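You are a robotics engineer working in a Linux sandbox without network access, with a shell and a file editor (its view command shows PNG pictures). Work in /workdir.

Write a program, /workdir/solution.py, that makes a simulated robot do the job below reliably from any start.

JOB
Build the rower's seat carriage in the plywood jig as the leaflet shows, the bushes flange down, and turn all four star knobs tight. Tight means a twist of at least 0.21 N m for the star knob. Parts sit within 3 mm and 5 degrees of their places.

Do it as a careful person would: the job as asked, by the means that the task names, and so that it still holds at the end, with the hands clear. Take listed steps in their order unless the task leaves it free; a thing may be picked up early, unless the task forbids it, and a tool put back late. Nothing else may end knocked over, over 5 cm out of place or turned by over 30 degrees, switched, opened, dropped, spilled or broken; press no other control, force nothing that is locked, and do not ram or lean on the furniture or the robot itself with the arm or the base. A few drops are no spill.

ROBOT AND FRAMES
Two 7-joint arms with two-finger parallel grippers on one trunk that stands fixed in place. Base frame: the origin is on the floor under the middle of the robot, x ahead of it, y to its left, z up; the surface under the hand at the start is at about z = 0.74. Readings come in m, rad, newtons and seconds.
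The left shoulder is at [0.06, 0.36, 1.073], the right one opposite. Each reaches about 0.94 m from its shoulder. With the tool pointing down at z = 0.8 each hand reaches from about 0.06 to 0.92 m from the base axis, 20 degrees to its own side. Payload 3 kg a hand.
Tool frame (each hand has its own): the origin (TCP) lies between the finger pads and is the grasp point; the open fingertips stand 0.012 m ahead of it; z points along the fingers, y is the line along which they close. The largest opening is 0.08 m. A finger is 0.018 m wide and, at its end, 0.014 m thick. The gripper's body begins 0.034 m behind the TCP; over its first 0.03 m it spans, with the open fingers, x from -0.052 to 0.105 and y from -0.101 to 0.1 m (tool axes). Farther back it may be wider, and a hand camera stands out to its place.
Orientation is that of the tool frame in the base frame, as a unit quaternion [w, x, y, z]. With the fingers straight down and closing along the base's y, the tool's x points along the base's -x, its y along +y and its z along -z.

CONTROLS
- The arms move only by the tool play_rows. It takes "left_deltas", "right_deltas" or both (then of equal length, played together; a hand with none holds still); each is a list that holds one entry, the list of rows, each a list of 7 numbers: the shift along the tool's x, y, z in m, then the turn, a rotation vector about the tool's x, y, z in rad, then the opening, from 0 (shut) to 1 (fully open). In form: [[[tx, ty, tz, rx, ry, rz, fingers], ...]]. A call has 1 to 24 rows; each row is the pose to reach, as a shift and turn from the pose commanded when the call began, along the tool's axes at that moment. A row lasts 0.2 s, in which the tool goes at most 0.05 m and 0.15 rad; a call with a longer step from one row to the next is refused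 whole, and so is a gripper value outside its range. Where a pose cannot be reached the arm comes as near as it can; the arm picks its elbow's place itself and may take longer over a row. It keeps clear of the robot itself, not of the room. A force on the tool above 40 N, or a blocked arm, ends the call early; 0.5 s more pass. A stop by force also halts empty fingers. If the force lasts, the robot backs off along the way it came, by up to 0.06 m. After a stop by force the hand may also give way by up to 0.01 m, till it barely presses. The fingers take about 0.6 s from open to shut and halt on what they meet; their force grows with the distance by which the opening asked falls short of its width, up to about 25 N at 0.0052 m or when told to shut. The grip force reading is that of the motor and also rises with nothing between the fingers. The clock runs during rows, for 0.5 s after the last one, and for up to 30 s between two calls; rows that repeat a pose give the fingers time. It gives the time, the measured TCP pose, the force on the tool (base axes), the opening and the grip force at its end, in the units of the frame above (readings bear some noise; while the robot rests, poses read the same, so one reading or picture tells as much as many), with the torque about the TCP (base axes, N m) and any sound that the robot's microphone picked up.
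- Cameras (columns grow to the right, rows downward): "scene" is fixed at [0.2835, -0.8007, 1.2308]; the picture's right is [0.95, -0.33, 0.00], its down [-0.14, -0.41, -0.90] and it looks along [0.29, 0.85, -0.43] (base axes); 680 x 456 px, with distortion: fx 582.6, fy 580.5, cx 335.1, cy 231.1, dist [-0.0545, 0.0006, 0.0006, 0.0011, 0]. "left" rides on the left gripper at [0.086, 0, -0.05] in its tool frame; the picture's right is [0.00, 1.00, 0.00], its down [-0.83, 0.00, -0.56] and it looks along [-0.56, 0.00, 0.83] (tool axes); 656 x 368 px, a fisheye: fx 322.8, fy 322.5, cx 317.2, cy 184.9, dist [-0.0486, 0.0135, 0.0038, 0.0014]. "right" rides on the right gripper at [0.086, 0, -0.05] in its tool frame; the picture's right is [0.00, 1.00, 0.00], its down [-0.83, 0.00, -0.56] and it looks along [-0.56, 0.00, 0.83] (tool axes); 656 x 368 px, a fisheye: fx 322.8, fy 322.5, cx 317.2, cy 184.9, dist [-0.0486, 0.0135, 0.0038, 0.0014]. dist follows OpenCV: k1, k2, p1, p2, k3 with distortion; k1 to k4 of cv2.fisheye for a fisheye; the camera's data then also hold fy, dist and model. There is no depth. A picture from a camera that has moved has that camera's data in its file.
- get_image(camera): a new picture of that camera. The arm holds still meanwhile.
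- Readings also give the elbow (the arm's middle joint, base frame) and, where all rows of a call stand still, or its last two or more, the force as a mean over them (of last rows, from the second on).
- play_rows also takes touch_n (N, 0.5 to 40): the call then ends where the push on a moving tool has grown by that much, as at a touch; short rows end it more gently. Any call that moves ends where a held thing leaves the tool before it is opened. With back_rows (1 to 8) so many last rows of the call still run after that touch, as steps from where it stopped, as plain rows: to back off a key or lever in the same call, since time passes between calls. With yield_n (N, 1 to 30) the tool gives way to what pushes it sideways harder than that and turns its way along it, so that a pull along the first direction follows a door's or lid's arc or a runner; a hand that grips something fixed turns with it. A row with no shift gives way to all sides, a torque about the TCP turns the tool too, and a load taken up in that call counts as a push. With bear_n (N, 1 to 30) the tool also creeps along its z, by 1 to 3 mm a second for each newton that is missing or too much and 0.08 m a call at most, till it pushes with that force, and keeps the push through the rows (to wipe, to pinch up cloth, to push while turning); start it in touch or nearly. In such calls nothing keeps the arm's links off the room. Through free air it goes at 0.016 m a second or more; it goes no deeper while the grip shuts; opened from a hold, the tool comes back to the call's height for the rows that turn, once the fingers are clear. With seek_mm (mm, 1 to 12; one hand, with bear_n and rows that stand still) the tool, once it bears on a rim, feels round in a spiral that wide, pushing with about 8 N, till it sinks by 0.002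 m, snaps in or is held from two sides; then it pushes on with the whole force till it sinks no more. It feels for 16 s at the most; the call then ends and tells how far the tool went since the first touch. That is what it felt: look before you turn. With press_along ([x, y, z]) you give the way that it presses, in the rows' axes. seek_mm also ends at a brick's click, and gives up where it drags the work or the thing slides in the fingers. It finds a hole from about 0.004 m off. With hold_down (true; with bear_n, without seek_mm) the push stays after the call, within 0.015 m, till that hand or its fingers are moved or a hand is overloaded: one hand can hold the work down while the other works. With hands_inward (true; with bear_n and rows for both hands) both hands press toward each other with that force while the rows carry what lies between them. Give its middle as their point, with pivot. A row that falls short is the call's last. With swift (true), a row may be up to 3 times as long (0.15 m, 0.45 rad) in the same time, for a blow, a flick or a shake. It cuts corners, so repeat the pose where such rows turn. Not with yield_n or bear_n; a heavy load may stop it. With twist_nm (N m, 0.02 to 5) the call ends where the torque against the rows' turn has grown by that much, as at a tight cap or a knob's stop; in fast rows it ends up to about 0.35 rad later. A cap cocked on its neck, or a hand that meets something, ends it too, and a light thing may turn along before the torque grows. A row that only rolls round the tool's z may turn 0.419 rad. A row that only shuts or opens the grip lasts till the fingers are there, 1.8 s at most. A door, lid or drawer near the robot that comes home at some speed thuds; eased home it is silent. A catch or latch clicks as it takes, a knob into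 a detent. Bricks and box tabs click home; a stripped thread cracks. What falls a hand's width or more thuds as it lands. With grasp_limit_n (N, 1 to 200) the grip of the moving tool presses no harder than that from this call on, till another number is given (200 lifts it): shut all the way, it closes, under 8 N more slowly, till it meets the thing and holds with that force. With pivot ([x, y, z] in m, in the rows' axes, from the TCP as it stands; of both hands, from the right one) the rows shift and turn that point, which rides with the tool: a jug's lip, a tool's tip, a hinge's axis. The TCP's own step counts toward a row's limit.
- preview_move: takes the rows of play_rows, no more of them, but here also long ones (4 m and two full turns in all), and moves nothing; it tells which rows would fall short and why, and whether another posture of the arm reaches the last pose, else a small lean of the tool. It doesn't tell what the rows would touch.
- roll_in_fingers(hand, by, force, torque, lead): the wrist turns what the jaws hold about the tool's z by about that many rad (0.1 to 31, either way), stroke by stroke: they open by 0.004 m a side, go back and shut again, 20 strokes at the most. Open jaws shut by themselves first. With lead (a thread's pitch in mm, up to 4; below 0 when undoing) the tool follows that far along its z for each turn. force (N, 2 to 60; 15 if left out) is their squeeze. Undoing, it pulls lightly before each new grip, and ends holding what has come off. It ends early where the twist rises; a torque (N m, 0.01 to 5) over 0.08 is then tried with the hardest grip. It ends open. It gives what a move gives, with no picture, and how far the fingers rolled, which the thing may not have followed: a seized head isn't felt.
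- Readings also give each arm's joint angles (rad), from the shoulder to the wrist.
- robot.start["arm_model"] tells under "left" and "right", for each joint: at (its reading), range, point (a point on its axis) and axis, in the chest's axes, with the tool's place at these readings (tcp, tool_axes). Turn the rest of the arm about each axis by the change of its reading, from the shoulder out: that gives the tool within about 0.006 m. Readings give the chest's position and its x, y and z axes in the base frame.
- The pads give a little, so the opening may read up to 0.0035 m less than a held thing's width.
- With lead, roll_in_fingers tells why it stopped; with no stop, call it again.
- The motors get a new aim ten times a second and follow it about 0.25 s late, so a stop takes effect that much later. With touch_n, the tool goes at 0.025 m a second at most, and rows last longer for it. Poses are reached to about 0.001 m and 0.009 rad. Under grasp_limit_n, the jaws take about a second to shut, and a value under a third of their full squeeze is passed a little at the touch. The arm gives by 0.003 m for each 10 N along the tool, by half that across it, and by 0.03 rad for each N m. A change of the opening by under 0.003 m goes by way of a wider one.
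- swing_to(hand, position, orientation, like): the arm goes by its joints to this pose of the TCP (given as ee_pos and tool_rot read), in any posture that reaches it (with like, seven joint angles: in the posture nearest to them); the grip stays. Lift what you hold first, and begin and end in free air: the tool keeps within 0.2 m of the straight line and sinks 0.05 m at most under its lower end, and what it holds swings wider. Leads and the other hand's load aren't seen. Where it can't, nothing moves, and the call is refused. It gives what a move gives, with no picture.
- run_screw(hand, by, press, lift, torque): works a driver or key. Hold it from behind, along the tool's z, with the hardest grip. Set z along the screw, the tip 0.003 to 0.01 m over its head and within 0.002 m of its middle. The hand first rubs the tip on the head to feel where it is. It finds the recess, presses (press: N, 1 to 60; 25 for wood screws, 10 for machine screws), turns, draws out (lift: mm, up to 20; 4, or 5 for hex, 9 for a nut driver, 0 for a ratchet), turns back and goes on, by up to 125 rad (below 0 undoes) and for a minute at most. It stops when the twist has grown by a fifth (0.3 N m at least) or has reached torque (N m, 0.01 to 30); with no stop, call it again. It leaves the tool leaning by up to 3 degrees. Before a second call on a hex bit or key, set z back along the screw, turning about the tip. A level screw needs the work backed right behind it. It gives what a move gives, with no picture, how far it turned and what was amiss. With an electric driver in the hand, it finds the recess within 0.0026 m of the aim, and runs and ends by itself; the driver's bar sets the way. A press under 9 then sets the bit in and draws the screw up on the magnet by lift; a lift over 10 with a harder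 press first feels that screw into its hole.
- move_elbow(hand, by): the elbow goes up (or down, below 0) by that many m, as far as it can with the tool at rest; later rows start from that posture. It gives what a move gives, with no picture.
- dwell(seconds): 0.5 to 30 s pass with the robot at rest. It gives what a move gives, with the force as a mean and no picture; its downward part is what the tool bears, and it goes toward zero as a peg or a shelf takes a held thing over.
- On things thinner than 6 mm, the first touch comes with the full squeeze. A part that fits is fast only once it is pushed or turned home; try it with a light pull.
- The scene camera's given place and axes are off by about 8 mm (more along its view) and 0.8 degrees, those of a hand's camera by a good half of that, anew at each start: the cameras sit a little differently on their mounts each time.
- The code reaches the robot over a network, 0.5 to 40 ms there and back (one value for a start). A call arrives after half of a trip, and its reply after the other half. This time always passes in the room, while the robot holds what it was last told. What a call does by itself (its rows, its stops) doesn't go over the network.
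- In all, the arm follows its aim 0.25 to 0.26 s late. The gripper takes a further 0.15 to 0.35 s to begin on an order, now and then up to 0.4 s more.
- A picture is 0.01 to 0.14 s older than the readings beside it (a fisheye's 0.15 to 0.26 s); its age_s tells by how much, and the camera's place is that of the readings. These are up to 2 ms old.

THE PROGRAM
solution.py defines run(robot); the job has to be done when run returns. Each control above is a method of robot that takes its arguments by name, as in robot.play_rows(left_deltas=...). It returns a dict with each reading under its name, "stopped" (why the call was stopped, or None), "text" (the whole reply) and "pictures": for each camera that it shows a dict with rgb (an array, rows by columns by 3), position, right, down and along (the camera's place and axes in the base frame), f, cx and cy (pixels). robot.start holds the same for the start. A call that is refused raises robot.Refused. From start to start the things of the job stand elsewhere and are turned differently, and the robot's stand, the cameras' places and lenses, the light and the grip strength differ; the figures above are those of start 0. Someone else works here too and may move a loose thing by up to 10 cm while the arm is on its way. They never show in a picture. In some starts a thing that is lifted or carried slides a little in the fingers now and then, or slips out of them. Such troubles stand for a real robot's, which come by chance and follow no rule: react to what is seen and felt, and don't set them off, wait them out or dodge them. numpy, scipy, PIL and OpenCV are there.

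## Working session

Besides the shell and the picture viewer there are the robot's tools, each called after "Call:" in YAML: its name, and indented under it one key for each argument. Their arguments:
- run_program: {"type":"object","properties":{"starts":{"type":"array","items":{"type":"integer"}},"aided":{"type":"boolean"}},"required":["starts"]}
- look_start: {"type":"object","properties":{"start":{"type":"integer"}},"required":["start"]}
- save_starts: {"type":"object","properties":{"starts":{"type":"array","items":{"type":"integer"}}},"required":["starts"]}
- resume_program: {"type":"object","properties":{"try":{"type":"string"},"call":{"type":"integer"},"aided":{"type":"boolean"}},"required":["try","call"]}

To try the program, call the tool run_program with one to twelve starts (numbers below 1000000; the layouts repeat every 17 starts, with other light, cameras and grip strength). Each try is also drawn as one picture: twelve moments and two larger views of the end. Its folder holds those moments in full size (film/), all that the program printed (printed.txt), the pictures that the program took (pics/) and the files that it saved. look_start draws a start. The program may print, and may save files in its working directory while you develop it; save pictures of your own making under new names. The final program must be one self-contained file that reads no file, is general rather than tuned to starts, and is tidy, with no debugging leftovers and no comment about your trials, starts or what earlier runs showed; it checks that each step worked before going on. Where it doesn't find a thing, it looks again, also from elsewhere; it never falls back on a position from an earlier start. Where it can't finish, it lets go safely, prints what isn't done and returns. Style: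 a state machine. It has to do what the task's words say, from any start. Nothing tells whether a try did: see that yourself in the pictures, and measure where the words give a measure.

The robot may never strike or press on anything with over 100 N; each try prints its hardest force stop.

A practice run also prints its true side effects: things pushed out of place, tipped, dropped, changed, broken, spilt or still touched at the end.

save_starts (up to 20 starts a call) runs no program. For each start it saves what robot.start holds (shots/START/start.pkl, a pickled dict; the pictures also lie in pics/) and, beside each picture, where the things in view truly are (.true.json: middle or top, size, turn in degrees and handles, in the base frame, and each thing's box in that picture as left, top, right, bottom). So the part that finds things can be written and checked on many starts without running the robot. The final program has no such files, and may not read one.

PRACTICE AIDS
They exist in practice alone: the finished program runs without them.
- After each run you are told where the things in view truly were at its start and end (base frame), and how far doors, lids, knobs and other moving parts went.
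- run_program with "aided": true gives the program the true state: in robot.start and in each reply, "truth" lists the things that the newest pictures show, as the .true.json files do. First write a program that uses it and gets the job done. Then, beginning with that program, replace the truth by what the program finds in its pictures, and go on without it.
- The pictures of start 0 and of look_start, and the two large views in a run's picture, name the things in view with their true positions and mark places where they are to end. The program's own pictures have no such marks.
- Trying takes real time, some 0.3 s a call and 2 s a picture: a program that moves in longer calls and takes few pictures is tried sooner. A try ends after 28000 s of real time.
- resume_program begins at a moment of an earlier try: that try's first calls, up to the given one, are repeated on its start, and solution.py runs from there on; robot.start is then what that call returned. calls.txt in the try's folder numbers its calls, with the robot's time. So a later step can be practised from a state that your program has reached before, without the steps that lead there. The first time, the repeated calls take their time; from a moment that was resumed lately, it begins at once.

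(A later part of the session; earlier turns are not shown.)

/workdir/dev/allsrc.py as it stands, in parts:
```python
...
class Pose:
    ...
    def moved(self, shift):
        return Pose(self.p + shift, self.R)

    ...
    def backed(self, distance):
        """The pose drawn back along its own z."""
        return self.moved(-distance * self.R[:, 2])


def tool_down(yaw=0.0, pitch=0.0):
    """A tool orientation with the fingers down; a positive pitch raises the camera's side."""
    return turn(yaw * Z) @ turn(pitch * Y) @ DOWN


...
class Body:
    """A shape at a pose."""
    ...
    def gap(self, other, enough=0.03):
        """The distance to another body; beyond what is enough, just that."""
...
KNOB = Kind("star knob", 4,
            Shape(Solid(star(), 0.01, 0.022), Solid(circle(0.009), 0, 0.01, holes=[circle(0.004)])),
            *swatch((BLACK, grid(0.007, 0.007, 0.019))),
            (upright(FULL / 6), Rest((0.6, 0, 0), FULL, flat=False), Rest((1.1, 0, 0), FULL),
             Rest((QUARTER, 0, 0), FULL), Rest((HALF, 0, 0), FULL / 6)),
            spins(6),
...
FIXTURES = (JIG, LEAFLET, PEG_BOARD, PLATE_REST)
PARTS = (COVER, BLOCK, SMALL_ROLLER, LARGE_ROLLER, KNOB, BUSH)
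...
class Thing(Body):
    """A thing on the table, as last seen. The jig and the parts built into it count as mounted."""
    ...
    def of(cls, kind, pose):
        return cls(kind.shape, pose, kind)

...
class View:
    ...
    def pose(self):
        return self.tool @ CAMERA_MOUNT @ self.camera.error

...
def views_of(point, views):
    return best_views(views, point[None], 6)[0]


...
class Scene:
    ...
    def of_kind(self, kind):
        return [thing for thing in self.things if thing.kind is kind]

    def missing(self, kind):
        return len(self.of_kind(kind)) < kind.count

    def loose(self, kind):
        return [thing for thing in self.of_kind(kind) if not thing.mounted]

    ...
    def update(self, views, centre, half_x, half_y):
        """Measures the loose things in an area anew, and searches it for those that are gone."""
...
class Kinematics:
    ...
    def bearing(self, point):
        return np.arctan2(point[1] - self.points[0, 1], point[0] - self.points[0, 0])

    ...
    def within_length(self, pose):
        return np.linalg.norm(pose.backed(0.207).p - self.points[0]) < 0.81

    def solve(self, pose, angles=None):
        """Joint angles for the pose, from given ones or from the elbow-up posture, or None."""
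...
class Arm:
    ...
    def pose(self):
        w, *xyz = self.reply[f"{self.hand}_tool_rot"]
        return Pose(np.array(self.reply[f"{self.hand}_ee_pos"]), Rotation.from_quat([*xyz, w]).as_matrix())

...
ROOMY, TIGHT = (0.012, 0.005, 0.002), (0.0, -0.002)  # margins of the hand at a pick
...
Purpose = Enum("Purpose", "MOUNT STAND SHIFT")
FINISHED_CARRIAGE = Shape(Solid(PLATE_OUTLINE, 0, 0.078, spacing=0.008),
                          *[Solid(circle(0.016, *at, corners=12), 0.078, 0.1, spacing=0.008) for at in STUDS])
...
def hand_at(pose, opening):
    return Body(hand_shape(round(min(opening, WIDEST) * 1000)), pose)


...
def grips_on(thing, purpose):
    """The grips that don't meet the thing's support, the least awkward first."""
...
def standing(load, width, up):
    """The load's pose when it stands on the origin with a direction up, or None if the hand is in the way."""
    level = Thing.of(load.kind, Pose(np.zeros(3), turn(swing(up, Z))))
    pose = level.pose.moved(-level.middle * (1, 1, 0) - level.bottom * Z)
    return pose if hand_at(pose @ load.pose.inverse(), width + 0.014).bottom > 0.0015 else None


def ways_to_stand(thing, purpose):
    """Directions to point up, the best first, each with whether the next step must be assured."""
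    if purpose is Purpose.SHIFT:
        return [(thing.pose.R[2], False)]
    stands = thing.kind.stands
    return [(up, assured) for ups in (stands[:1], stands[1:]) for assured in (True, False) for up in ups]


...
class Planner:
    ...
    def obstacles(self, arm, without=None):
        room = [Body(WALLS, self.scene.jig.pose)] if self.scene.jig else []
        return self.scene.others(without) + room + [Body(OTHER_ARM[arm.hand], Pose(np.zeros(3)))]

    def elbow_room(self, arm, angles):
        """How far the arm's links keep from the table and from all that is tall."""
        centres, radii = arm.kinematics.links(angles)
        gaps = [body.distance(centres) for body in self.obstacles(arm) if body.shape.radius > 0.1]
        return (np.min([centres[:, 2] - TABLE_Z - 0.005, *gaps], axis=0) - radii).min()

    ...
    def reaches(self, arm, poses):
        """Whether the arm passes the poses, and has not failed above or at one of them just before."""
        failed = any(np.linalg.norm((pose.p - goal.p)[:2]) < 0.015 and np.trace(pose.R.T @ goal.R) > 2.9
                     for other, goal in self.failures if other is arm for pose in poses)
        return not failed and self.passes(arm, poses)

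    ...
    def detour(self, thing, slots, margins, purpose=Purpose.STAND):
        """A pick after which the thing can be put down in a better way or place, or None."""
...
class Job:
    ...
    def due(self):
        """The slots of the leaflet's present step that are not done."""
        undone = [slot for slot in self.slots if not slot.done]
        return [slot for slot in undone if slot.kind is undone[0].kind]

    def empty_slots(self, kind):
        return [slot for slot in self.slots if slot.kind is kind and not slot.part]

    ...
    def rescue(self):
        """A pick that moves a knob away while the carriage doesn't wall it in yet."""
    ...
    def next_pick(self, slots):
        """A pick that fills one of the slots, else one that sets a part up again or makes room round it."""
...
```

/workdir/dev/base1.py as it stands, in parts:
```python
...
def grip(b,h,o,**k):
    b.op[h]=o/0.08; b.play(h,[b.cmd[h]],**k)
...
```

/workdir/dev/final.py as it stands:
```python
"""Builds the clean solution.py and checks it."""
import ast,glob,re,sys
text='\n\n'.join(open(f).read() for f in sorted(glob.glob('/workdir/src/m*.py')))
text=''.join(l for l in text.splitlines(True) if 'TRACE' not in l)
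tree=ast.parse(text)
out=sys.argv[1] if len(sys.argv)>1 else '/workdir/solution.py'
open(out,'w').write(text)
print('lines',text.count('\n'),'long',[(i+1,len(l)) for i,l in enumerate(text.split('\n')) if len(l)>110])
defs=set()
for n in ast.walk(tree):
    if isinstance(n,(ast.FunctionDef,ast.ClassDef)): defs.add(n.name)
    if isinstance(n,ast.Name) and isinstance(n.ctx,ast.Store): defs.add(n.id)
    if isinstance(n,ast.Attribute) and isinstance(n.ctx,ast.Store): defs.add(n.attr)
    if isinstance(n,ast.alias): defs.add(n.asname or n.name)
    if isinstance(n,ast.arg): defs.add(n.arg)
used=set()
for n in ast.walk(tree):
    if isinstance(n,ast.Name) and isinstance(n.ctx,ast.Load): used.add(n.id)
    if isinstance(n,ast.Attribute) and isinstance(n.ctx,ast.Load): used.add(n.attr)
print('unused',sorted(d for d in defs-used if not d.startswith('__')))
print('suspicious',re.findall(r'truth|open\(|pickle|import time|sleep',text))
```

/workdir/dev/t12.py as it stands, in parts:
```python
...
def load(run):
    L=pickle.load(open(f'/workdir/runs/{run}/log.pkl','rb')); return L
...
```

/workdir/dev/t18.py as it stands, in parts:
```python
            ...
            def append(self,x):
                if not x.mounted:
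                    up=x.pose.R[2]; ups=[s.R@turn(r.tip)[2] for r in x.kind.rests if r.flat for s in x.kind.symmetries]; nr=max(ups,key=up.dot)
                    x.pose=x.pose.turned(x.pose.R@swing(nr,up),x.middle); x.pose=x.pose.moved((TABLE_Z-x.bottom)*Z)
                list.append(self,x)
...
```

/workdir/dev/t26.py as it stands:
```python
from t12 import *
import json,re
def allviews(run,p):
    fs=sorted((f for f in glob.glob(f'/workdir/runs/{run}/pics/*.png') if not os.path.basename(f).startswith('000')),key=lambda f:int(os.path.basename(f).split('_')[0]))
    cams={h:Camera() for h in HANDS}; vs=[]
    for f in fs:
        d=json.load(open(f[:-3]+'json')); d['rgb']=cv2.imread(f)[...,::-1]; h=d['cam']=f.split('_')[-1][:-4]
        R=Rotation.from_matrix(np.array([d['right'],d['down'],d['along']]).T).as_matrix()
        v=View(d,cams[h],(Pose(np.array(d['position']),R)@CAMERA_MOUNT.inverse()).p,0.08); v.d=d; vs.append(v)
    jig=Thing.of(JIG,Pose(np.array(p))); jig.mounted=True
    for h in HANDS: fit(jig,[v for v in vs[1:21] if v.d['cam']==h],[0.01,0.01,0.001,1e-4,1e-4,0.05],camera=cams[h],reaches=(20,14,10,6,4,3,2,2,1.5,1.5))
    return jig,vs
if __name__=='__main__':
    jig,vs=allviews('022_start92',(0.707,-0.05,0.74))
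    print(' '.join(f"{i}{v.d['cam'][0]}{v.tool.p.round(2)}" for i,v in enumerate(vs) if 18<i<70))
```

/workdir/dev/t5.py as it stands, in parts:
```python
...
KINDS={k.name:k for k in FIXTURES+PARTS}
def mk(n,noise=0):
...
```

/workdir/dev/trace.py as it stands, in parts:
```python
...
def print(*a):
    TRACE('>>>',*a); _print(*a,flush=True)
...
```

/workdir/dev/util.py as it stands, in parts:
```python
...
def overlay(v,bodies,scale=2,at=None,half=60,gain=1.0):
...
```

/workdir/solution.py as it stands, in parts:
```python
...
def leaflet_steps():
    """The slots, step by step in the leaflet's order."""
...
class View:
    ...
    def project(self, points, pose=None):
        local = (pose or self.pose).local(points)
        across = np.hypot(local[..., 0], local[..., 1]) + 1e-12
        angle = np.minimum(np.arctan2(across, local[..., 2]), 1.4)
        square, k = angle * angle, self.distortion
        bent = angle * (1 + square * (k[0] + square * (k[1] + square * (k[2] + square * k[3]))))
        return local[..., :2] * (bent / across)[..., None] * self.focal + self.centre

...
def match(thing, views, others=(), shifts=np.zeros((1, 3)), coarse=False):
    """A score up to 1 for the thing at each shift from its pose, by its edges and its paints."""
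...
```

```bash
cd /workdir/dev; cat > t27.py <<'EOF'
from t26 import *
jig,vs=allviews('022_start92',(0.707,-0.05,0.74))
job=mk(7); sc=job.scene; sc.things=[jig]; pl=job.planner
sc.update(vs[45:63],jig.pose.p+0.015*X,0.36,0.555)
print('missing',[k.name for k in FIXTURES+PARTS if sc.missing(k)])
for k in sc.of_kind(KNOB): print(k.middle,k.pose.R[:,2],k.score)
pickle.dump([(t.kind.name,t.pose.p,t.pose.R) for t in sc.things],open('sc92.pkl','wb'))
t=time.time(); p=job.rescue(); print('rescue',p and (p.arm.hand,p.margin,p.thing.middle),time.time()-t)
at=np.array([0.877,0.014,0.754])
cv2.imwrite('m.png',np.hstack([overlay(v,sc.of_kind(KNOB),2,at,100,1.5) for v in views_of(at,vs[45:63])[:3]]))
sc.things=[t for t in sc.things if t.kind in FIXTURES or (t.kind is KNOB and np.linalg.norm(t.middle-at)<0.03)]
for s in job.slots[:-1]:
    s.part=Thing.of(s.kind,sc.jig.pose@Pose(s.place)); s.part.mounted=True; s.tight=True; sc.things.append(s.part)
t=time.time(); p=job.next_pick(job.due()); print('last',p and (p.arm.hand,p.margin,p.grip.purpose,p.grip.tool.R[:,2]),time.time()-t)
print(Body(FINISHED_CARRIAGE,jig.pose).gap(sc.loose(KNOB)[0],0.2))
EOF
python3 t27.py
```

```text
missing ['plate rest']
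[ 0.5007 -0.0821  0.751 ] [0. 0. 1.] 0.7875141663360706
[0.5894 0.2259 0.751 ] [0. 0. 1.] 0.7863148812250866
[0.9441 0.3496 0.751 ] [0. 0. 1.] 0.7674337525557049
[0.8782 0.0127 0.7543] [-0.227   0.9739  0.    ] 0.5641731485516714
rescue None 0.48784351348876953
last None 3.5872037410736084
0.09304740159480968
```

View /workdir/dev/m.png

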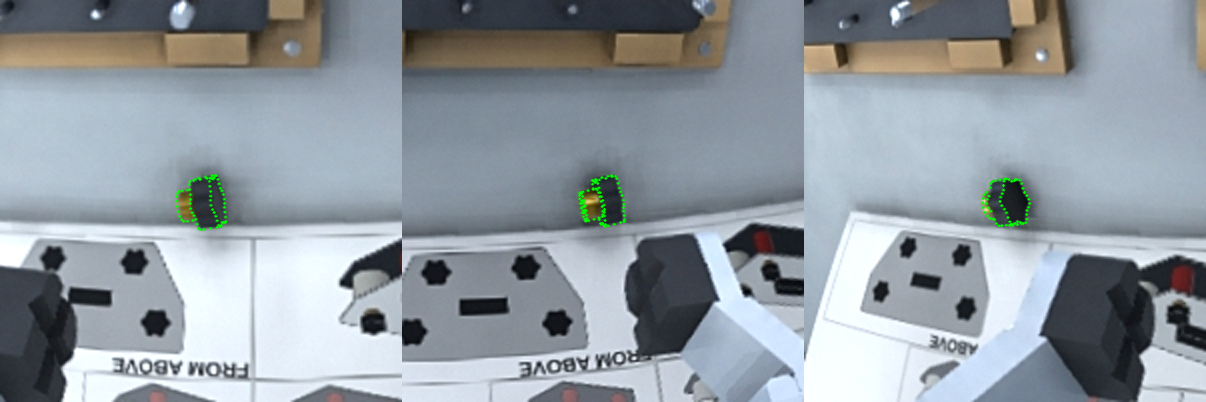

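```bash
cd /workdir/dev; cat > t28.py <<'EOF'
from t12 import *
at=np.array([0.877,0.014,0.754])
for built in (False,True):
    job=mk(7); sc=job.scene; pl=job.planner
    sc.things=[Thing.of(KINDS[k],Pose(p,R)) for k,p,R in pickle.load(open('sc92.pkl','rb'))]; sc.jig.mounted=True
    th=min(sc.of_kind(KNOB),key=lambda t:np.linalg.norm(t.middle-at))
    if built:
        sc.things=[t for t in sc.things if t.kind in FIXTURES or t is th]
        for s in job.slots[:-1]:
            s.part=Thing.of(s.kind,sc.jig.pose@Pose(s.place)); s.part.mounted=True; s.tight=True; sc.things.append(s.part)
    print('built',built,'shift',pl.detour(th,job.empty_slots(KNOB),ROOMY+TIGHT,Purpose.SHIFT) is not None)
    for purpose in (Purpose.STAND,Purpose.SHIFT):
        res=[]
        for g in grips_on(th,purpose):
            obs=pl.obstacles(job.arms[0],th); op=g.width+0.008
            reach=[pl.reaches(a,[g.tool,g.tool.backed(0.06),g.tool.moved(0.06*Z)]) for a in job.arms]
            if not any(reach): continue
            gaps=[min((hand_at(g.tool.backed(b),op).gap(o,0.02),getattr(getattr(o,'kind',None),'name','x')) for o in obs) for b in (0,0.025,0.05)]
            st=[int(bool(standing(g.load,g.width,up))) for up,_ in ways_to_stand(th,purpose)]
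            res.append((round(min(gaps)[0]*1000,1),min(gaps)[1],round(g.back*1000,1),round(np.degrees(np.arccos(-g.tool.R[2,2]))),g.tool.R[:,0].round(1),g.tool.R[:,2].round(1),sum(st),reach,round(hand_at(g.tool,op).gap(th)*1000,1)))
        print('  ',purpose,len(res))
        for r in sorted(res,key=lambda r:-r[0])[:8]: print('    ',*r)
EOF
python3 t28.py
```

```text
built False shift False
   Purpose.STAND 0
   Purpose.SHIFT 0
built True shift False
   Purpose.STAND 0
   Purpose.SHIFT 0
```

```bash
cd /workdir/dev; cat > t29.py <<'EOF'
from t12 import *
at=np.array([0.877,0.014,0.754])
job=mk(7); sc=job.scene; pl=job.planner
sc.things=[Thing.of(KINDS[k],Pose(p,R)) for k,p,R in pickle.load(open('sc92.pkl','rb'))]; sc.jig.mounted=True
th=min(sc.of_kind(KNOB),key=lambda t:np.linalg.norm(t.middle-at))
print(len(grips_on(th,Purpose.SHIFT)))
for a in job.arms:
    k=a.kinematics; b=k.bearing(th.middle); print(a.hand,k.points[0],b)
    for yaw in (b,b+np.pi):
      for pitch in range(-75,76,15):
        P=Pose(th.middle,tool_down(yaw,np.radians(pitch)))
        if P.R[0,2]<0: continue
        lo=k.low.copy(); k.low[3]=0.1; wl=k.within_length(P); k.within_length=lambda p:True; q=k.solve(P); k.low=lo; del k.within_length
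        print('  ',round(yaw,2),pitch,P.R[:,2].round(2),wl,round(np.linalg.norm(P.backed(0.207).p-k.points[0]),3),q,q is not None and round(pl.elbow_room(a,q),3),round(hand_at(P,0.04).bottom-0.74,3),[round(hand_at(P,0.045).gap(o),3) for o in sc.things[:2]])
EOF
python3 t29.py
```

```text
864
left [0.0598 0.3601 1.073 ] -0.401478768434439
   -0.4 -75 [ 0.89 -0.38 -0.26] True 0.738 None False -0.076 [np.float64(-0.019), np.float64(0.006)]
   -0.4 -60 [ 0.8  -0.34 -0.5 ] True 0.742 None False -0.055 [np.float64(-0.021), np.float64(0.007)]
   -0.4 -45 [ 0.65 -0.28 -0.71] True 0.762 [ 0.4014  1.6307 -0.      0.4974  0.0001  0.228  -0.0002] -0.018 -0.029 [np.float64(-0.021), np.float64(0.006)]
   -0.4 -30 [ 0.46 -0.2  -0.87] True 0.798 None False -0.001 [np.float64(-0.012), np.float64(0.005)]
   -0.4 -15 [ 0.24 -0.1  -0.97] False 0.844 None False 0.0 [np.float64(0.008), np.float64(0.005)]
   -0.4 0 [ 0.  0. -1.] False 0.896 None False 0.002 [np.float64(0.027), np.float64(-0.005)]
   2.74 0 [ 0.  0. -1.] False 0.896 None False 0.002 [0.03, np.float64(-0.036)]
   2.74 15 [ 0.24 -0.1  -0.97] False 0.844 None False 0.0 [0.03, np.float64(-0.011)]
   2.74 30 [ 0.46 -0.2  -0.87] True 0.798 None False -0.001 [np.float64(0.018), np.float64(0.005)]
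   2.74 45 [ 0.65 -0.28 -0.71] True 0.762 [ 0.4014  1.6309 -0.      0.497   0.0001  0.2283 -3.1418] -0.018 -0.001 [np.float64(0.008), np.float64(0.006)]
   2.74 60 [ 0.8  -0.34 -0.5 ] True 0.742 None False -0.009 [np.float64(-0.009), np.float64(0.007)]
   2.74 75 [ 0.89 -0.38 -0.26] True 0.738 None False -0.024 [np.float64(-0.019), np.float64(0.006)]
right [ 0.0598 -0.3599  1.073 ] 0.42721062749064603
   0.43 -75 [ 0.88  0.4  -0.26] True 0.748 None False -0.076 [np.float64(-0.022), np.float64(0.007)]
   0.43 -60 [ 0.79  0.36 -0.5 ] True 0.751 None False -0.055 [np.float64(-0.022), np.float64(0.009)]
   0.43 -45 [ 0.64  0.29 -0.71] True 0.772 None False -0.029 [np.float64(-0.022), np.float64(0.007)]
   0.43 -30 [ 0.46  0.21 -0.87] True 0.808 None False -0.001 [np.float64(-0.009), np.float64(0.006)]
   0.43 -15 [ 0.24  0.11 -0.97] False 0.854 None False 0.0 [np.float64(0.008), np.float64(0.006)]
   0.43 0 [ 0.  0. -1.] False 0.906 None False 0.002 [0.03, np.float64(-0.002)]
   3.57 0 [ 0.  0. -1.] False 0.906 None False 0.002 [0.03, np.float64(-0.037)]
   3.57 15 [ 0.24  0.11 -0.97] False 0.854 None False 0.0 [0.03, np.float64(-0.012)]
   3.57 30 [ 0.46  0.21 -0.87] True 0.808 None False -0.001 [np.float64(0.018), np.float64(0.006)]
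   3.57 45 [ 0.64  0.29 -0.71] True 0.772 None False -0.001 [np.float64(0.009), np.float64(0.007)]
   3.57 60 [ 0.79  0.36 -0.5 ] True 0.751 None False -0.009 [np.float64(-0.005), np.float64(0.009)]
   3.57 75 [ 0.88  0.4  -0.26] True 0.748 None False -0.024 [np.float64(-0.022), np.float64(0.007)]
```

```bash
cd /workdir; rm -rf dev/src_v8; cp -r src dev/src_v8; python3 dev/final.py; python3 -B -c "import solution; print('ok')"; cp solution.py dev/solution_028.py; diff dev/solution_022.py solution.py
```

```text
lines 1990 long []
unused ['_']
suspicious []
ok
1071a1072
>         self.wrist_middle = (self.low[6] + self.high[6]) / 2
1090c1091
<         middle = self.bearing(pose.p) + self.side * (self.low[6] + self.high[6]) / 2
---
>         middle = self.bearing(pose.p) + self.side * self.wrist_middle
1237,1239c1238,1240
<         """Screws on what lies between the fingers for a while; tells whether the twist has risen."""
<         self.load = None
<         self.call("roll_in_fingers", hand=self.hand, by=31, force=15, torque=torque, lead=THREAD_PITCH * 1000)
---
>         """Screws on what lies between the fingers for a while, and returns why it stopped if it did."""
>         self.load, lead = None, THREAD_PITCH * 1000
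>         stop = self.call("roll_in_fingers", hand=self.hand, by=31, force=15, torque=torque, lead=lead)
1241c1242,1251
<         return "twist" in self.reply["text"]
---
>         return stop
> 
>     def unwind(self, axis, step):
>         """Turns the open hand round an upright axis, by whole steps, till the wrist has room both ways."""
>         angle = step * int(SIDE[self.hand] * (self.angles[6] - self.kinematics.wrist_middle) / step)
>         if angle:
>             centred = Pose(np.r_[axis[:2], self.aim.p[2]], self.aim.R)
>             self.play([centred.spun(spin) for spin in np.linspace(0, angle, 24)])
>             self.raise_elbow()
>             self.settle(self.aim)
1244,1246c1254,1259
<         """Turns the grip a little to the right; tells whether it met that torque."""
<         turns = [self.aim.spun(0.02 * i) for i in range(1, 16)]
<         return "torque" in (self.play(turns, twist_nm=torque) or "")
---
>         """Turns the grip to the right little by little; tells whether it then bears that torque at rest."""
>         for _ in range(20):
>             self.play([self.aim.spun(0.012)])
>             if self.reply[f"{self.hand}_ft_torque"][2] > torque:
>                 return True
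>         return False
1251c1264
<             self.call("move_elbow", hand=self.hand, by=0.1)
---
>             self.call("move_elbow", hand=self.hand, by=0.25)
1678,1679c1691,1695
<         if self.planner.swings(arm, arm.ready):
<             arm.swing_to(arm.ready)
---
>         for _ in range(4):
>             if self.planner.swings(arm, arm.ready):
>                 arm.swing_to(arm.ready)
>                 break
>             arm.feel(arm.aim.moved(min(0.04, arm.park.p[2] - arm.aim.p[2]) * Z), 10)
1907c1923
<         arm = self.arm
---
>         arm, width, loose = self.arm, KNOB.holds[0].width, 0.04
1909,1910c1925,1928
<             risen = arm.roll(TIGHTENING_TORQUE)
<             if risen or arm.pose.p[2] < self.seat.p[2] - 0.004:
---
>             stop = arm.roll(TIGHTENING_TORQUE)
>             if stop or arm.pose.p[2] < self.seat.p[2] - 0.004:
>                 arm.open_to(loose)
>                 arm.unwind(self.seat.p, FULL / 6)
1912c1930
<                 gripped = abs(arm.opening - KNOB.holds[0].width) < 0.005
---
>                 gripped = abs(arm.opening - width) < 0.005
1914c1932,1935
<                 if self.slot.tight or not gripped or not risen:
---
>                 arm.open_to(loose)
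>                 if self.slot.tight:
>                     return self.inspect
>                 if not (gripped and stop):
1916,1919c1937
<         arm.open_to(0.04)
<         if not self.slot.tight:
<             raise Trouble("the knob doesn't get tight")
<         return self.inspect
---
>         raise Trouble("the knob doesn't get tight")
```

Call:
run_program:
  starts: [95,96,97,98,99,100,101,102,103,104,105,109]
  aided: false

```text
start 95: the program ran to its end; ended at 1543 s after 658 calls; force stops 0; side effects: none; picture: runs/028_start95/film.png
truly, at the start (base frame, m): flanged bush middle [0.78, 0.197, 0.766], turned 44.0 degrees; large roller middle [0.832, -0.381, 0.764], turned -56.0 degrees; flanged bush middle [0.733, 0.282, 0.775], turned -175.0 degrees; large roller middle [0.794, -0.113, 0.764], turned 134.0 degrees; flanged bush middle [0.535, 0.246, 0.766], turned -165.0 degrees; small roller middle [0.78, -0.256, 0.764], turned 119.0 degrees; flanged bush middle [0.825, 0.319, 0.766], turned 28.0 degrees; small roller middle [0.487, -0.032, 0.764], turned -38.0 degrees; seat block middle [0.531, 0.178, 0.766], turned -42.0 degrees; cover plate middle [0.679, -0.221, 0.763], turned -88.0 degrees; star knob middle [0.875, 0.373, 0.751], turned -3.0 degrees; star knob middle [0.714, 0.524, 0.751], turned -48.0 degrees; star knob middle [0.79, 0.077, 0.751], turned -13.0 degrees; star knob middle [0.49, 0.416, 0.751], turned -93.0 degrees; axle plate middle [0.657, 0.05, 0.789], turned -90.0 degrees; peg board middle [0.72, 0.345, 0.752], turned -90.0 degrees
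truly, at the end (base frame, m): large roller middle [0.685, -0.025, 0.788], turned 164.0 degrees; small roller middle [0.62, 0.099, 0.788], turned 157.0 degrees; small roller middle [0.619, 0.003, 0.788], turned -14.0 degrees; seat block middle [0.701, 0.05, 0.788], turned -91.0 degrees; cover plate middle [0.657, 0.051, 0.825], turned -90.0 degrees; star knob middle [0.619, 0.003, 0.829], turned 88.0 degrees; star knob middle [0.684, -0.024, 0.829], turned 27.0 degrees; star knob middle [0.685, 0.126, 0.829], turned -87.0 degrees; star knob middle [0.619, 0.099, 0.829], turned -110.0 degrees
The seat carriage is built.

start 96: the program ran to its end; ended at 1806 s after 922 calls; force stops 0; side effects: none; picture: runs/028_start96/film.png
truly, at the start (base frame, m): flanged bush middle [0.582, 0.16, 0.766], turned -146.0 degrees; large roller middle [0.442, -0.492, 0.764], turned -77.0 degrees; flanged bush middle [0.818, 0.289, 0.766], turned -32.0 degrees; large roller middle [0.756, -0.012, 0.764], turned 97.0 degrees; flanged bush middle [0.448, 0.085, 0.766], turned -120.0 degrees; small roller middle [0.673, -0.419, 0.764], turned 69.0 degrees; flanged bush middle [0.734, 0.072, 0.766], turned 32.0 degrees; small roller middle [0.54, -0.34, 0.764], turned -177.0 degrees; seat block middle [0.432, 0.204, 0.766], turned -104.0 degrees; cover plate middle [0.685, -0.245, 0.759], turned 173.0 degrees; star knob middle [0.507, 0.235, 0.751], turned -9.0 degrees; star knob middle [0.691, 0.284, 0.76], turned -169.0 degrees; star knob middle [0.776, 0.196, 0.751], turned 138.0 degrees; star knob middle [0.495, -0.04, 0.751], turned -108.0 degrees; peg board middle [0.67, 0.295, 0.752], turned -90.0 degrees; axle plate middle [0.607, 0.0, 0.789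], turned -90.0 degrees
truly, at the end (base frame, m): large roller middle [0.635, -0.076, 0.788], turned 118.0 degrees; small roller middle [0.569, 0.047, 0.788], turned 84.0 degrees; small roller middle [0.569, -0.049, 0.788], turned -145.0 degrees; cover plate middle [0.607, 0.0, 0.825], turned -90.0 degrees; star knob middle [0.635, 0.075, 0.829], turned 90.0 degrees; star knob middle [0.635, -0.075, 0.829], turned -64.0 degrees; star knob middle [0.569, 0.048, 0.829], turned -157.0 degrees; star knob middle [0.569, -0.048, 0.829], turned -143.0 degrees; peg board middle [0.67, 0.295, 0.752], turned -90.0 degrees
In carry: the star knob left the fingers.
In carry: the star knob left the fingers.
The seat carriage is built.

start 97: the program ran to its end; ended at 1669 s after 828 calls; force stops 0; side effects: none; picture: runs/028_start97/film.png
truly, at the start (base frame, m): flanged bush middle [0.72, 0.22, 0.766], turned -170.0 degrees; large roller middle [0.389, -0.084, 0.764], turned 166.0 degrees; flanged bush middle [0.573, 0.411, 0.766], turned -34.0 degrees; large roller middle [0.696, -0.077, 0.764], turned -141.0 degrees; flanged bush middle [0.836, 0.515, 0.766], turned -15.0 degrees; small roller middle [0.458, -0.276, 0.764], turned 26.0 degrees; flanged bush middle [0.722, 0.11, 0.766], turned -30.0 degrees; small roller middle [0.587, -0.38, 0.764], turned -85.0 degrees; seat block middle [0.497, 0.407, 0.766], turned 117.0 degrees; cover plate middle [0.755, -0.255, 0.761], turned 56.0 degrees; star knob middle [0.779, 0.455, 0.751], turned 7.0 degrees; star knob middle [0.685, 0.562, 0.751], turned 98.0 degrees; star knob middle [0.727, 0.163, 0.751], turned 111.0 degrees; star knob middle [0.734, -0.011, 0.751], turned 8.0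 degrees; peg board middle [0.67, 0.395, 0.752], turned -90.0 degrees; plate rest middle [0.744, -0.188, 0.746], turned -110.0 degrees
truly, at the end (base frame, m): large roller middle [0.635, 0.026, 0.788], turned -121.0 degrees; small roller middle [0.568, 0.053, 0.788], turned 48.0 degrees; small roller middle [0.569, 0.149, 0.788], turned -56.0 degrees; cover plate middle [0.606, 0.1, 0.825], turned -90.0 degrees; star knob middle [0.569, 0.148, 0.829], turned 151.0 degrees; star knob middle [0.569, 0.052, 0.829], turned 157.0 degrees; star knob middle [0.635, 0.175, 0.829], turned 155.0 degrees; star knob middle [0.634, 0.025, 0.829], turned 40.0 degrees; peg board middle [0.67, 0.395, 0.752], turned -90.0 degrees
In carry: the star knob left the fingers.
The seat carriage is built.

start 98: the program ran to its end; ended at 1468 s after 650 calls; force stops 0; side effects: none; picture: runs/028_start98/film.png
truly, at the start (base frame, m): flanged bush middle [0.742, 0.167, 0.766], turned -144.0 degrees; large roller middle [0.745, 0.037, 0.764], turned -128.0 degrees; flanged bush middle [0.591, 0.344, 0.766], turned -15.0 degrees; large roller middle [0.451, -0.365, 0.764], turned 174.0 degrees; flanged bush middle [0.456, 0.231, 0.766], turned -13.0 degrees; small roller middle [0.407, -0.218, 0.764], turned 34.0 degrees; flanged bush middle [0.75, 0.228, 0.766], turned -97.0 degrees; small roller middle [0.523, -0.31, 0.764], turned 172.0 degrees; seat block middle [0.549, 0.324, 0.766], turned -88.0 degrees; cover plate middle [0.784, -0.26, 0.759], turned -9.0 degrees; star knob middle [0.793, 0.433, 0.751], turned 4.0 degrees; star knob middle [0.444, 0.366, 0.751], turned 52.0 degrees; star knob middle [0.695, 0.399, 0.76], turned -155.0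 degrees; star knob middle [0.432, 0.097, 0.751], turned -141.0 degrees; axle plate middle [0.607, 0.1, 0.789], turned -90.0 degrees; peg board middle [0.684, 0.399, 0.752], turned -90.0 degrees
truly, at the end (base frame, m): large roller middle [0.634, 0.025, 0.788], turned -157.0 degrees; small roller middle [0.569, 0.053, 0.788], turned 58.0 degrees; small roller middle [0.57, 0.149, 0.788], turned -158.0 degrees; cover plate middle [0.607, 0.1, 0.825], turned -90.0 degrees; star knob middle [0.569, 0.052, 0.829], turned 98.0 degrees; star knob middle [0.634, 0.025, 0.829], turned 158.0 degrees; star knob middle [0.569, 0.148, 0.829], turned -143.0 degrees; star knob middle [0.635, 0.175, 0.829], turned -28.0 degrees; peg board middle [0.684, 0.399, 0.752], turned -90.0 degrees
The seat carriage is built.

start 99: the program ran to its end; ended at 1511 s after 700 calls; force stops 0; side effects: none; picture: runs/028_start99/film.png
truly, at the start (base frame, m): flanged bush middle [0.439, 0.226, 0.766], turned -78.0 degrees; large roller middle [0.481, -0.187, 0.764], turned 17.0 degrees; flanged bush middle [0.826, 0.225, 0.766], turned -100.0 degrees; large roller middle [0.421, -0.461, 0.764], turned 173.0 degrees; flanged bush middle [0.397, 0.054, 0.766], turned -167.0 degrees; small roller middle [0.739, -0.144, 0.764], turned 166.0 degrees; flanged bush middle [0.659, 0.223, 0.775], turned -171.0 degrees; small roller middle [0.706, -0.264, 0.764], turned -104.0 degrees; seat block middle [0.427, -0.077, 0.766], turned 87.0 degrees; cover plate middle [0.815, -0.45, 0.761], turned 169.0 degrees; star knob middle [0.514, 0.198, 0.751], turned -88.0 degrees; star knob middle [0.439, 0.0, 0.751], turned -179.0 degrees; star knob middle [0.702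, 0.364, 0.751], turned -100.0 degrees; star knob middle [0.735, -0.037, 0.751], turned -125.0 degrees; peg board middle [0.664, 0.178, 0.752], turned -93.0 degrees; axle plate middle [0.607, -0.1, 0.789], turned -90.0 degrees
truly, at the end (base frame, m): large roller middle [0.634, -0.175, 0.788], turned 46.0 degrees; small roller middle [0.569, -0.147, 0.788], turned -136.0 degrees; small roller middle [0.569, -0.052, 0.788], turned -85.0 degrees; cover plate middle [0.607, -0.099, 0.825], turned -90.0 degrees; star knob middle [0.569, -0.051, 0.829], turned -26.0 degrees; star knob middle [0.635, -0.025, 0.829], turned -86.0 degrees; star knob middle [0.569, -0.147, 0.829], turned -25.0 degrees; star knob middle [0.634, -0.175, 0.829], turned -150.0 degrees
The seat carriage is built.

start 100: the program ran to its end; ended at 1573 s after 728 calls; force stops 0; side effects: none; picture: runs/028_start100/film.png
truly, at the start (base frame, m): flanged bush middle [0.485, 0.329, 0.766], turned 144.0 degrees; large roller middle [0.456, -0.217, 0.764], turned 158.0 degrees; flanged bush middle [0.738, 0.474, 0.766], turned 96.0 degrees; large roller middle [0.477, -0.365, 0.764], turned 17.0 degrees; flanged bush middle [0.664, 0.31, 0.775], turned -20.0 degrees; small roller middle [0.763, -0.357, 0.764], turned 6.0 degrees; flanged bush middle [0.645, 0.193, 0.775], turned -133.0 degrees; small roller middle [0.439, -0.031, 0.764], turned -11.0 degrees; seat block middle [0.491, 0.063, 0.766], turned -64.0 degrees; cover plate middle [0.657, -0.277, 0.763], turned -96.0 degrees; star knob middle [0.913, 0.266, 0.751], turned -130.0 degrees; star knob middle [0.654, 0.239, 0.76], turned -4.0 degrees; star knob middle [0.78, 0.291, 0.751], turned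 -72.0 degrees; star knob middle [0.474, 0.383, 0.751], turned -8.0 degrees; peg board middle [0.67, 0.285, 0.752], turned -91.0 degrees; axle plate middle [0.607, 0.0, 0.789], turned -90.0 degrees
truly, at the end (base frame, m): large roller middle [0.636, -0.075, 0.788], turned -167.0 degrees; flanged bush middle [0.57, -0.048, 0.788], turned 78.0 degrees; large roller middle [0.635, 0.074, 0.788], turned 46.0 degrees; small roller middle [0.569, 0.047, 0.788], turned 24.0 degrees; flanged bush middle [0.569, 0.048, 0.788], turned 163.0 degrees; small roller middle [0.57, -0.048, 0.788], turned 10.0 degrees; seat block middle [0.651, 0.0, 0.788], turned -90.0 degrees; cover plate middle [0.607, 0.0, 0.825], turned -90.0 degrees; star knob middle [0.569, -0.048, 0.829], turned 34.0 degrees; star knob middle [0.635, 0.075, 0.829], turned 89.0 degrees; star knob middle [0.569, 0.048, 0.829], turned -49.0 degrees; star knob middle [0.635, -0.075, 0.829], turned 94.0 degrees; plate rest middle [0.658, -0.277, 0.746], turned -96.0 degrees; peg board middle [0.67, 0.285, 0.752], turned -91.0 degrees
The seat carriage is built.

start 101: the program ran to its end; ended at 1766 s after 850 calls; force stops 0; side effects: none; picture: runs/028_start101/film.png
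truly, at the start (base frame, m): flanged bush middle [0.886, 0.206, 0.766], turned -15.0 degrees; large roller middle [0.803, 0.03, 0.764], turned -166.0 degrees; flanged bush middle [0.665, 0.414, 0.748], turned -1.0 degrees; large roller middle [0.644, -0.362, 0.764], turned 27.0 degrees; flanged bush middle [0.682, 0.425, 0.766], turned -119.0 degrees; small roller middle [0.578, -0.227, 0.764], turned 10.0 degrees; flanged bush middle [0.567, 0.358, 0.766], turned -128.0 degrees; small roller middle [0.567, -0.344, 0.764], turned -31.0 degrees; seat block middle [0.472, 0.121, 0.766], turned -87.0 degrees; cover plate middle [0.797, -0.132, 0.757], turned -90.0 degrees; star knob middle [0.575, 0.22, 0.751], turned 20.0 degrees; star knob middle [0.548, 0.149, 0.751], turned -124.0 degrees; star knob middle [0.825, 0.266, 0.751], turned 54.0 degrees; star knob middle [0.461, -0.075, 0.751], turned -13.0 degrees; peg board middle [0.72, 0.245, 0.752], turned -90.0 degrees; axle plate middle [0.657, -0.05, 0.789], turned -90.0 degrees
truly, at the end (base frame, m): large roller middle [0.684, -0.125, 0.788], turned 66.0 degrees; small roller middle [0.619, -0.097, 0.788], turned 37.0 degrees; small roller middle [0.619, -0.001, 0.788], turned 7.0 degrees; cover plate middle [0.658, -0.049, 0.825], turned -90.0 degrees; star knob middle [0.619, -0.001, 0.829], turned 102.0 degrees; star knob middle [0.685, 0.025, 0.829], turned -86.0 degrees; star knob middle [0.619, -0.097, 0.829], turned 158.0 degrees; star knob middle [0.684, -0.125, 0.829], turned 155.0 degrees
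In approach: the left arm has no clear way to [0.664 0.45  0.814].
The large roller is no longer where it was.
The seat carriage is built.

start 102: the program ran to its end; ended at 1928 s after 963 calls; force stops 0; side effects: none; picture: runs/028_start102/film.png
truly, at the start (base frame, m): flanged bush middle [0.817, 0.136, 0.766], turned -84.0 degrees; large roller middle [0.721, -0.138, 0.764], turned -103.0 degrees; flanged bush middle [0.823, 0.236, 0.766], turned -45.0 degrees; large roller middle [0.697, -0.37, 0.764], turned -116.0 degrees; flanged bush middle [0.622, 0.321, 0.766], turned -81.0 degrees; small roller middle [0.507, -0.319, 0.764], turned 84.0 degrees; flanged bush middle [0.454, 0.038, 0.766], turned -142.0 degrees; small roller middle [0.625, -0.282, 0.764], turned 167.0 degrees; seat block middle [0.457, 0.194, 0.766], turned 17.0 degrees; cover plate middle [0.542, -0.161, 0.751], turned -8.0 degrees; star knob middle [0.672, 0.222, 0.76], turned 9.0 degrees; star knob middle [0.887, 0.383, 0.751], turned -174.0 degrees; star knob middle [0.672, 0.539, 0.751], turned 143.0 degrees; star knob middle [0.506, 0.336, 0.751], turned -163.0 degrees; peg board middle [0.72, 0.345, 0.752], turned -90.0 degrees; axle plate middle [0.657, 0.05, 0.789], turned -90.0 degrees
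truly, at the end (base frame, m): large roller middle [0.684, -0.025, 0.788], turned -59.0 degrees; small roller middle [0.62, 0.099, 0.788], turned 120.0 degrees; small roller middle [0.618, 0.002, 0.788], turned -162.0 degrees; cover plate middle [0.657, 0.05, 0.825], turned -90.0 degrees; star knob middle [0.685, 0.125, 0.829], turned -148.0 degrees; star knob middle [0.619, 0.003, 0.829], turned 98.0 degrees; star knob middle [0.684, -0.025, 0.829], turned -140.0 degrees; star knob middle [0.619, 0.099, 0.829], turned -85.0 degrees
In carry: the cover plate left the fingers.
In carry: the star knob left the fingers.
In set_down: the star knob left the fingers.
The seat carriage is built.

start 103: the program ran to its end; ended at 1551 s after 714 calls; force stops 0; side effects: none; picture: runs/028_start103/film.png
truly, at the start (base frame, m): flanged bush middle [0.653, 0.473, 0.775], turned -17.0 degrees; large roller middle [0.459, -0.21, 0.764], turned -127.0 degrees; flanged bush middle [0.706, 0.231, 0.766], turned 95.0 degrees; large roller middle [0.777, 0.044, 0.764], turned -3.0 degrees; flanged bush middle [0.734, 0.169, 0.766], turned 94.0 degrees; small roller middle [0.388, 0.044, 0.764], turned -177.0 degrees; flanged bush middle [0.536, 0.6, 0.766], turned -65.0 degrees; small roller middle [0.415, -0.017, 0.764], turned -21.0 degrees; seat block middle [0.489, 0.306, 0.766], turned 89.0 degrees; cover plate middle [0.703, -0.219, 0.763], turned -62.0 degrees; star knob middle [0.612, 0.348, 0.76], turned -71.0 degrees; star knob middle [0.482, 0.407, 0.751], turned -32.0 degrees; star knob middle [0.562, 0.522, 0.751], turned 105.0 degrees; star knob middle [0.777, 0.269, 0.751], turned 17.0 degrees; axle plate middle [0.607, 0.1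, 0.789], turned -90.0 degrees; peg board middle [0.67, 0.395, 0.752], turned -90.0 degrees
truly, at the end (base frame, m): large roller middle [0.635, 0.024, 0.788], turned -98.0 degrees; small roller middle [0.568, 0.148, 0.788], turned 155.0 degrees; small roller middle [0.568, 0.052, 0.788], turned 24.0 degrees; cover plate middle [0.607, 0.1, 0.825], turned -90.0 degrees; star knob middle [0.569, 0.148, 0.829], turned 6.0 degrees; star knob middle [0.634, 0.025, 0.829], turned 21.0 degrees; star knob middle [0.569, 0.052, 0.829], turned 170.0 degrees; star knob middle [0.635, 0.175, 0.829], turned 90.0 degrees; peg board middle [0.67, 0.395, 0.752], turned -90.0 degrees
The seat carriage is built.

start 104: the program ran to its end; ended at 1563 s after 708 calls; force stops 0; side effects: none; picture: runs/028_start104/film.png
truly, at the start (base frame, m): flanged bush middle [0.717, 0.266, 0.775], turned -42.0 degrees; large roller middle [0.72, -0.461, 0.764], turned 87.0 degrees; flanged bush middle [0.777, 0.082, 0.766], turned -139.0 degrees; large roller middle [0.502, -0.122, 0.764], turned 12.0 degrees; flanged bush middle [0.816, 0.416, 0.766], turned 151.0 degrees; small roller middle [0.589, -0.236, 0.764], turned 75.0 degrees; flanged bush middle [0.719, 0.473, 0.766], turned 8.0 degrees; small roller middle [0.505, -0.218, 0.764], turned -140.0 degrees; seat block middle [0.583, 0.268, 0.766], turned -75.0 degrees; cover plate middle [0.888, -0.34, 0.76], turned 80.0 degrees; star knob middle [0.701, 0.182, 0.76], turned -12.0 degrees; star knob middle [0.791, -0.008, 0.751], turned -128.0 degrees; star knob middle [0.807, 0.24, 0.751], turned -134.0 degrees; star knob middle [0.805, 0.173, 0.751], turned 10.0 degrees; peg board middle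 [0.695, 0.284, 0.752], turned -94.0 degrees; axle plate middle [0.657, 0.0, 0.789], turned -90.0 degrees
truly, at the end (base frame, m): large roller middle [0.684, -0.075, 0.788], turned 40.0 degrees; small roller middle [0.618, -0.047, 0.788], turned 109.0 degrees; small roller middle [0.619, 0.049, 0.788], turned -111.0 degrees; cover plate middle [0.657, 0.001, 0.825], turned -90.0 degrees; star knob middle [0.685, 0.076, 0.829], turned -149.0 degrees; star knob middle [0.685, -0.074, 0.829], turned 136.0 degrees; star knob middle [0.619, -0.047, 0.829], turned -73.0 degrees; star knob middle [0.619, 0.049, 0.829], turned 123.0 degrees
The seat carriage is built.

start 105: the program ran to its end; ended at 1490 s after 680 calls; force stops 0; side effects: none; picture: runs/028_start105/film.png
truly, at the start (base frame, m): flanged bush middle [0.542, 0.221, 0.766], turned -99.0 degrees; large roller middle [0.764, -0.155, 0.764], turned 83.0 degrees; flanged bush middle [0.783, 0.561, 0.766], turned 88.0 degrees; large roller middle [0.482, -0.115, 0.764], turned 13.0 degrees; flanged bush middle [0.454, 0.273, 0.766], turned 119.0 degrees; small roller middle [0.625, -0.435, 0.764], turned 80.0 degrees; flanged bush middle [0.83, 0.079, 0.766], turned 63.0 degrees; small roller middle [0.644, -0.21, 0.764], turned -179.0 degrees; seat block middle [0.798, -0.045, 0.766], turned 45.0 degrees; cover plate middle [0.864, -0.308, 0.76], turned -84.0 degrees; star knob middle [0.85, 0.361, 0.751], turned -109.0 degrees; star knob middle [0.714, 0.443, 0.76], turned 111.0 degrees; star knob middle [0.664, 0.52, 0.751], turned -81.0 degrees; star knob middle [0.554, 0.349, 0.751], turned -67.0 degrees; plate rest middle [0.779, -0.287, 0.746], turned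 -58.0 degrees; axle plate middle [0.657, 0.05, 0.789], turned -90.0 degrees
truly, at the end (base frame, m): large roller middle [0.684, -0.025, 0.788], turned 38.0 degrees; small roller middle [0.619, 0.099, 0.788], turned 112.0 degrees; small roller middle [0.619, 0.003, 0.788], turned -161.0 degrees; cover plate middle [0.656, 0.05, 0.825], turned -90.0 degrees; star knob middle [0.619, 0.099, 0.829], turned 5.0 degrees; star knob middle [0.684, -0.025, 0.829], turned -171.0 degrees; star knob middle [0.619, 0.003, 0.829], turned 94.0 degrees; star knob middle [0.685, 0.125, 0.829], turned 31.0 degrees
The seat carriage is built.

start 109: the program ran to its end; ended at 1642 s after 752 calls; force stops 0; side effects: none; picture: runs/028_start109/film.png
truly, at the start (base frame, m): flanged bush middle [0.631, 0.164, 0.766], turned -164.0 degrees; large roller middle [0.567, -0.33, 0.764], turned 169.0 degrees; flanged bush middle [0.649, 0.395, 0.748], turned -104.0 degrees; large roller middle [0.629, -0.432, 0.764], turned 114.0 degrees; flanged bush middle [0.532, 0.152, 0.766], turned -130.0 degrees; small roller middle [0.702, -0.333, 0.764], turned -174.0 degrees; flanged bush middle [0.582, 0.063, 0.766], turned -25.0 degrees; small roller middle [0.582, -0.211, 0.764], turned -32.0 degrees; seat block middle [0.508, 0.05, 0.766], turned -149.0 degrees; cover plate middle [0.841, -0.334, 0.763], turned 90.0 degrees; star knob middle [0.944, 0.35, 0.751], turned 160.0 degrees; star knob middle [0.583, -0.036, 0.751], turned -97.0 degrees; star knob middle [0.589, 0.226, 0.751], turned 13.0 degrees; star knob middle [0.849, 0.019, 0.751], turned 16.0 degrees; peg board middle [0.741, 0.287, 0.752], turned -95.0 degrees; axle plate middle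 [0.707, -0.05, 0.789], turned -90.0 degrees
truly, at the end (base frame, m): large roller middle [0.735, -0.124, 0.788], turned -170.0 degrees; small roller middle [0.67, -0.001, 0.788], turned -140.0 degrees; small roller middle [0.67, -0.098, 0.788], turned 1.0 degrees; cover plate middle [0.707, -0.049, 0.825], turned -90.0 degrees; star knob middle [0.669, -0.001, 0.829], turned 66.0 degrees; star knob middle [0.735, -0.125, 0.829], turned 157.0 degrees; star knob middle [0.735, 0.025, 0.829], turned 95.0 degrees; star knob middle [0.669, -0.097, 0.829], turned 80.0 degrees
The seat carriage is built.
```

```bash
cd /workdir/dev; cat > t30.py <<'EOF'
from t26 import *
J={95:(0.657,0.05),96:(0.607,0),97:(0.607,0.1),98:(0.607,0.1),99:(0.607,-0.1),100:(0.607,0),101:(0.657,-0.05),102:(0.657,0.05),103:(0.607,0.1),104:(0.657,0),105:(0.657,0.05),109:(0.707,-0.05)}
ends,mids,bush=[],[],[]
def label(im,s): im=np.ascontiguousarray(im); cv2.putText(im,str(s),(6,20),0,0.7,(0,255,255),2); return im
for s,p in J.items():
    ends.append(label(cv2.resize(cv2.imread(sorted(glob.glob(f'/workdir/runs/028_start{s}/film/*.png'))[-1])[0:360,120:600],(480,360)),s))
    jig,vs=allviews(f'028_start{s}',(*p,0.74)); slots=leaflet_steps()
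    parts=[Thing.of(t.kind,jig.pose@Pose(t.place)) for t in slots]; at=jig.pose.p+0.045*Z
    def pick(group,others):
        near=[v for v in vs[39:] if np.linalg.norm(v.project(at)-v.centre)<190 and np.linalg.norm(v.pose.p-at)<0.35]
        return max(near,key=lambda v:sum(match(t,[v],[o for o in others if o is not t])[0]*w for t,w in group))
    v=pick([(t,1) for t in parts[4:8]]+[(parts[8],4)],parts[4:9]); mids.append(label(cv2.resize(np.clip(v.d['rgb'][...,::-1]*1.3,0,255).astype(np.uint8),(492,276)),s))
    v=pick([(t,1) for t in parts[:4]],parts[:4]); bush.append(label(cv2.resize(np.clip(v.d['rgb'][...,::-1]*1.5,0,255).astype(np.uint8),(492,276)),s))
for n,ims in (('ends',ends),('mids',mids),('bush',bush)):
    cv2.imwrite(f'check_{n}.png',np.vstack([np.hstack(ims[i:i+3]) for i in range(0,12,3)]))
EOF
python3 t30.py; cd ..; cmp solution.py runs/028_start95/solution.py && echo "solution.py is the file that ran"
```

```text
solution.py is the file that ran
```

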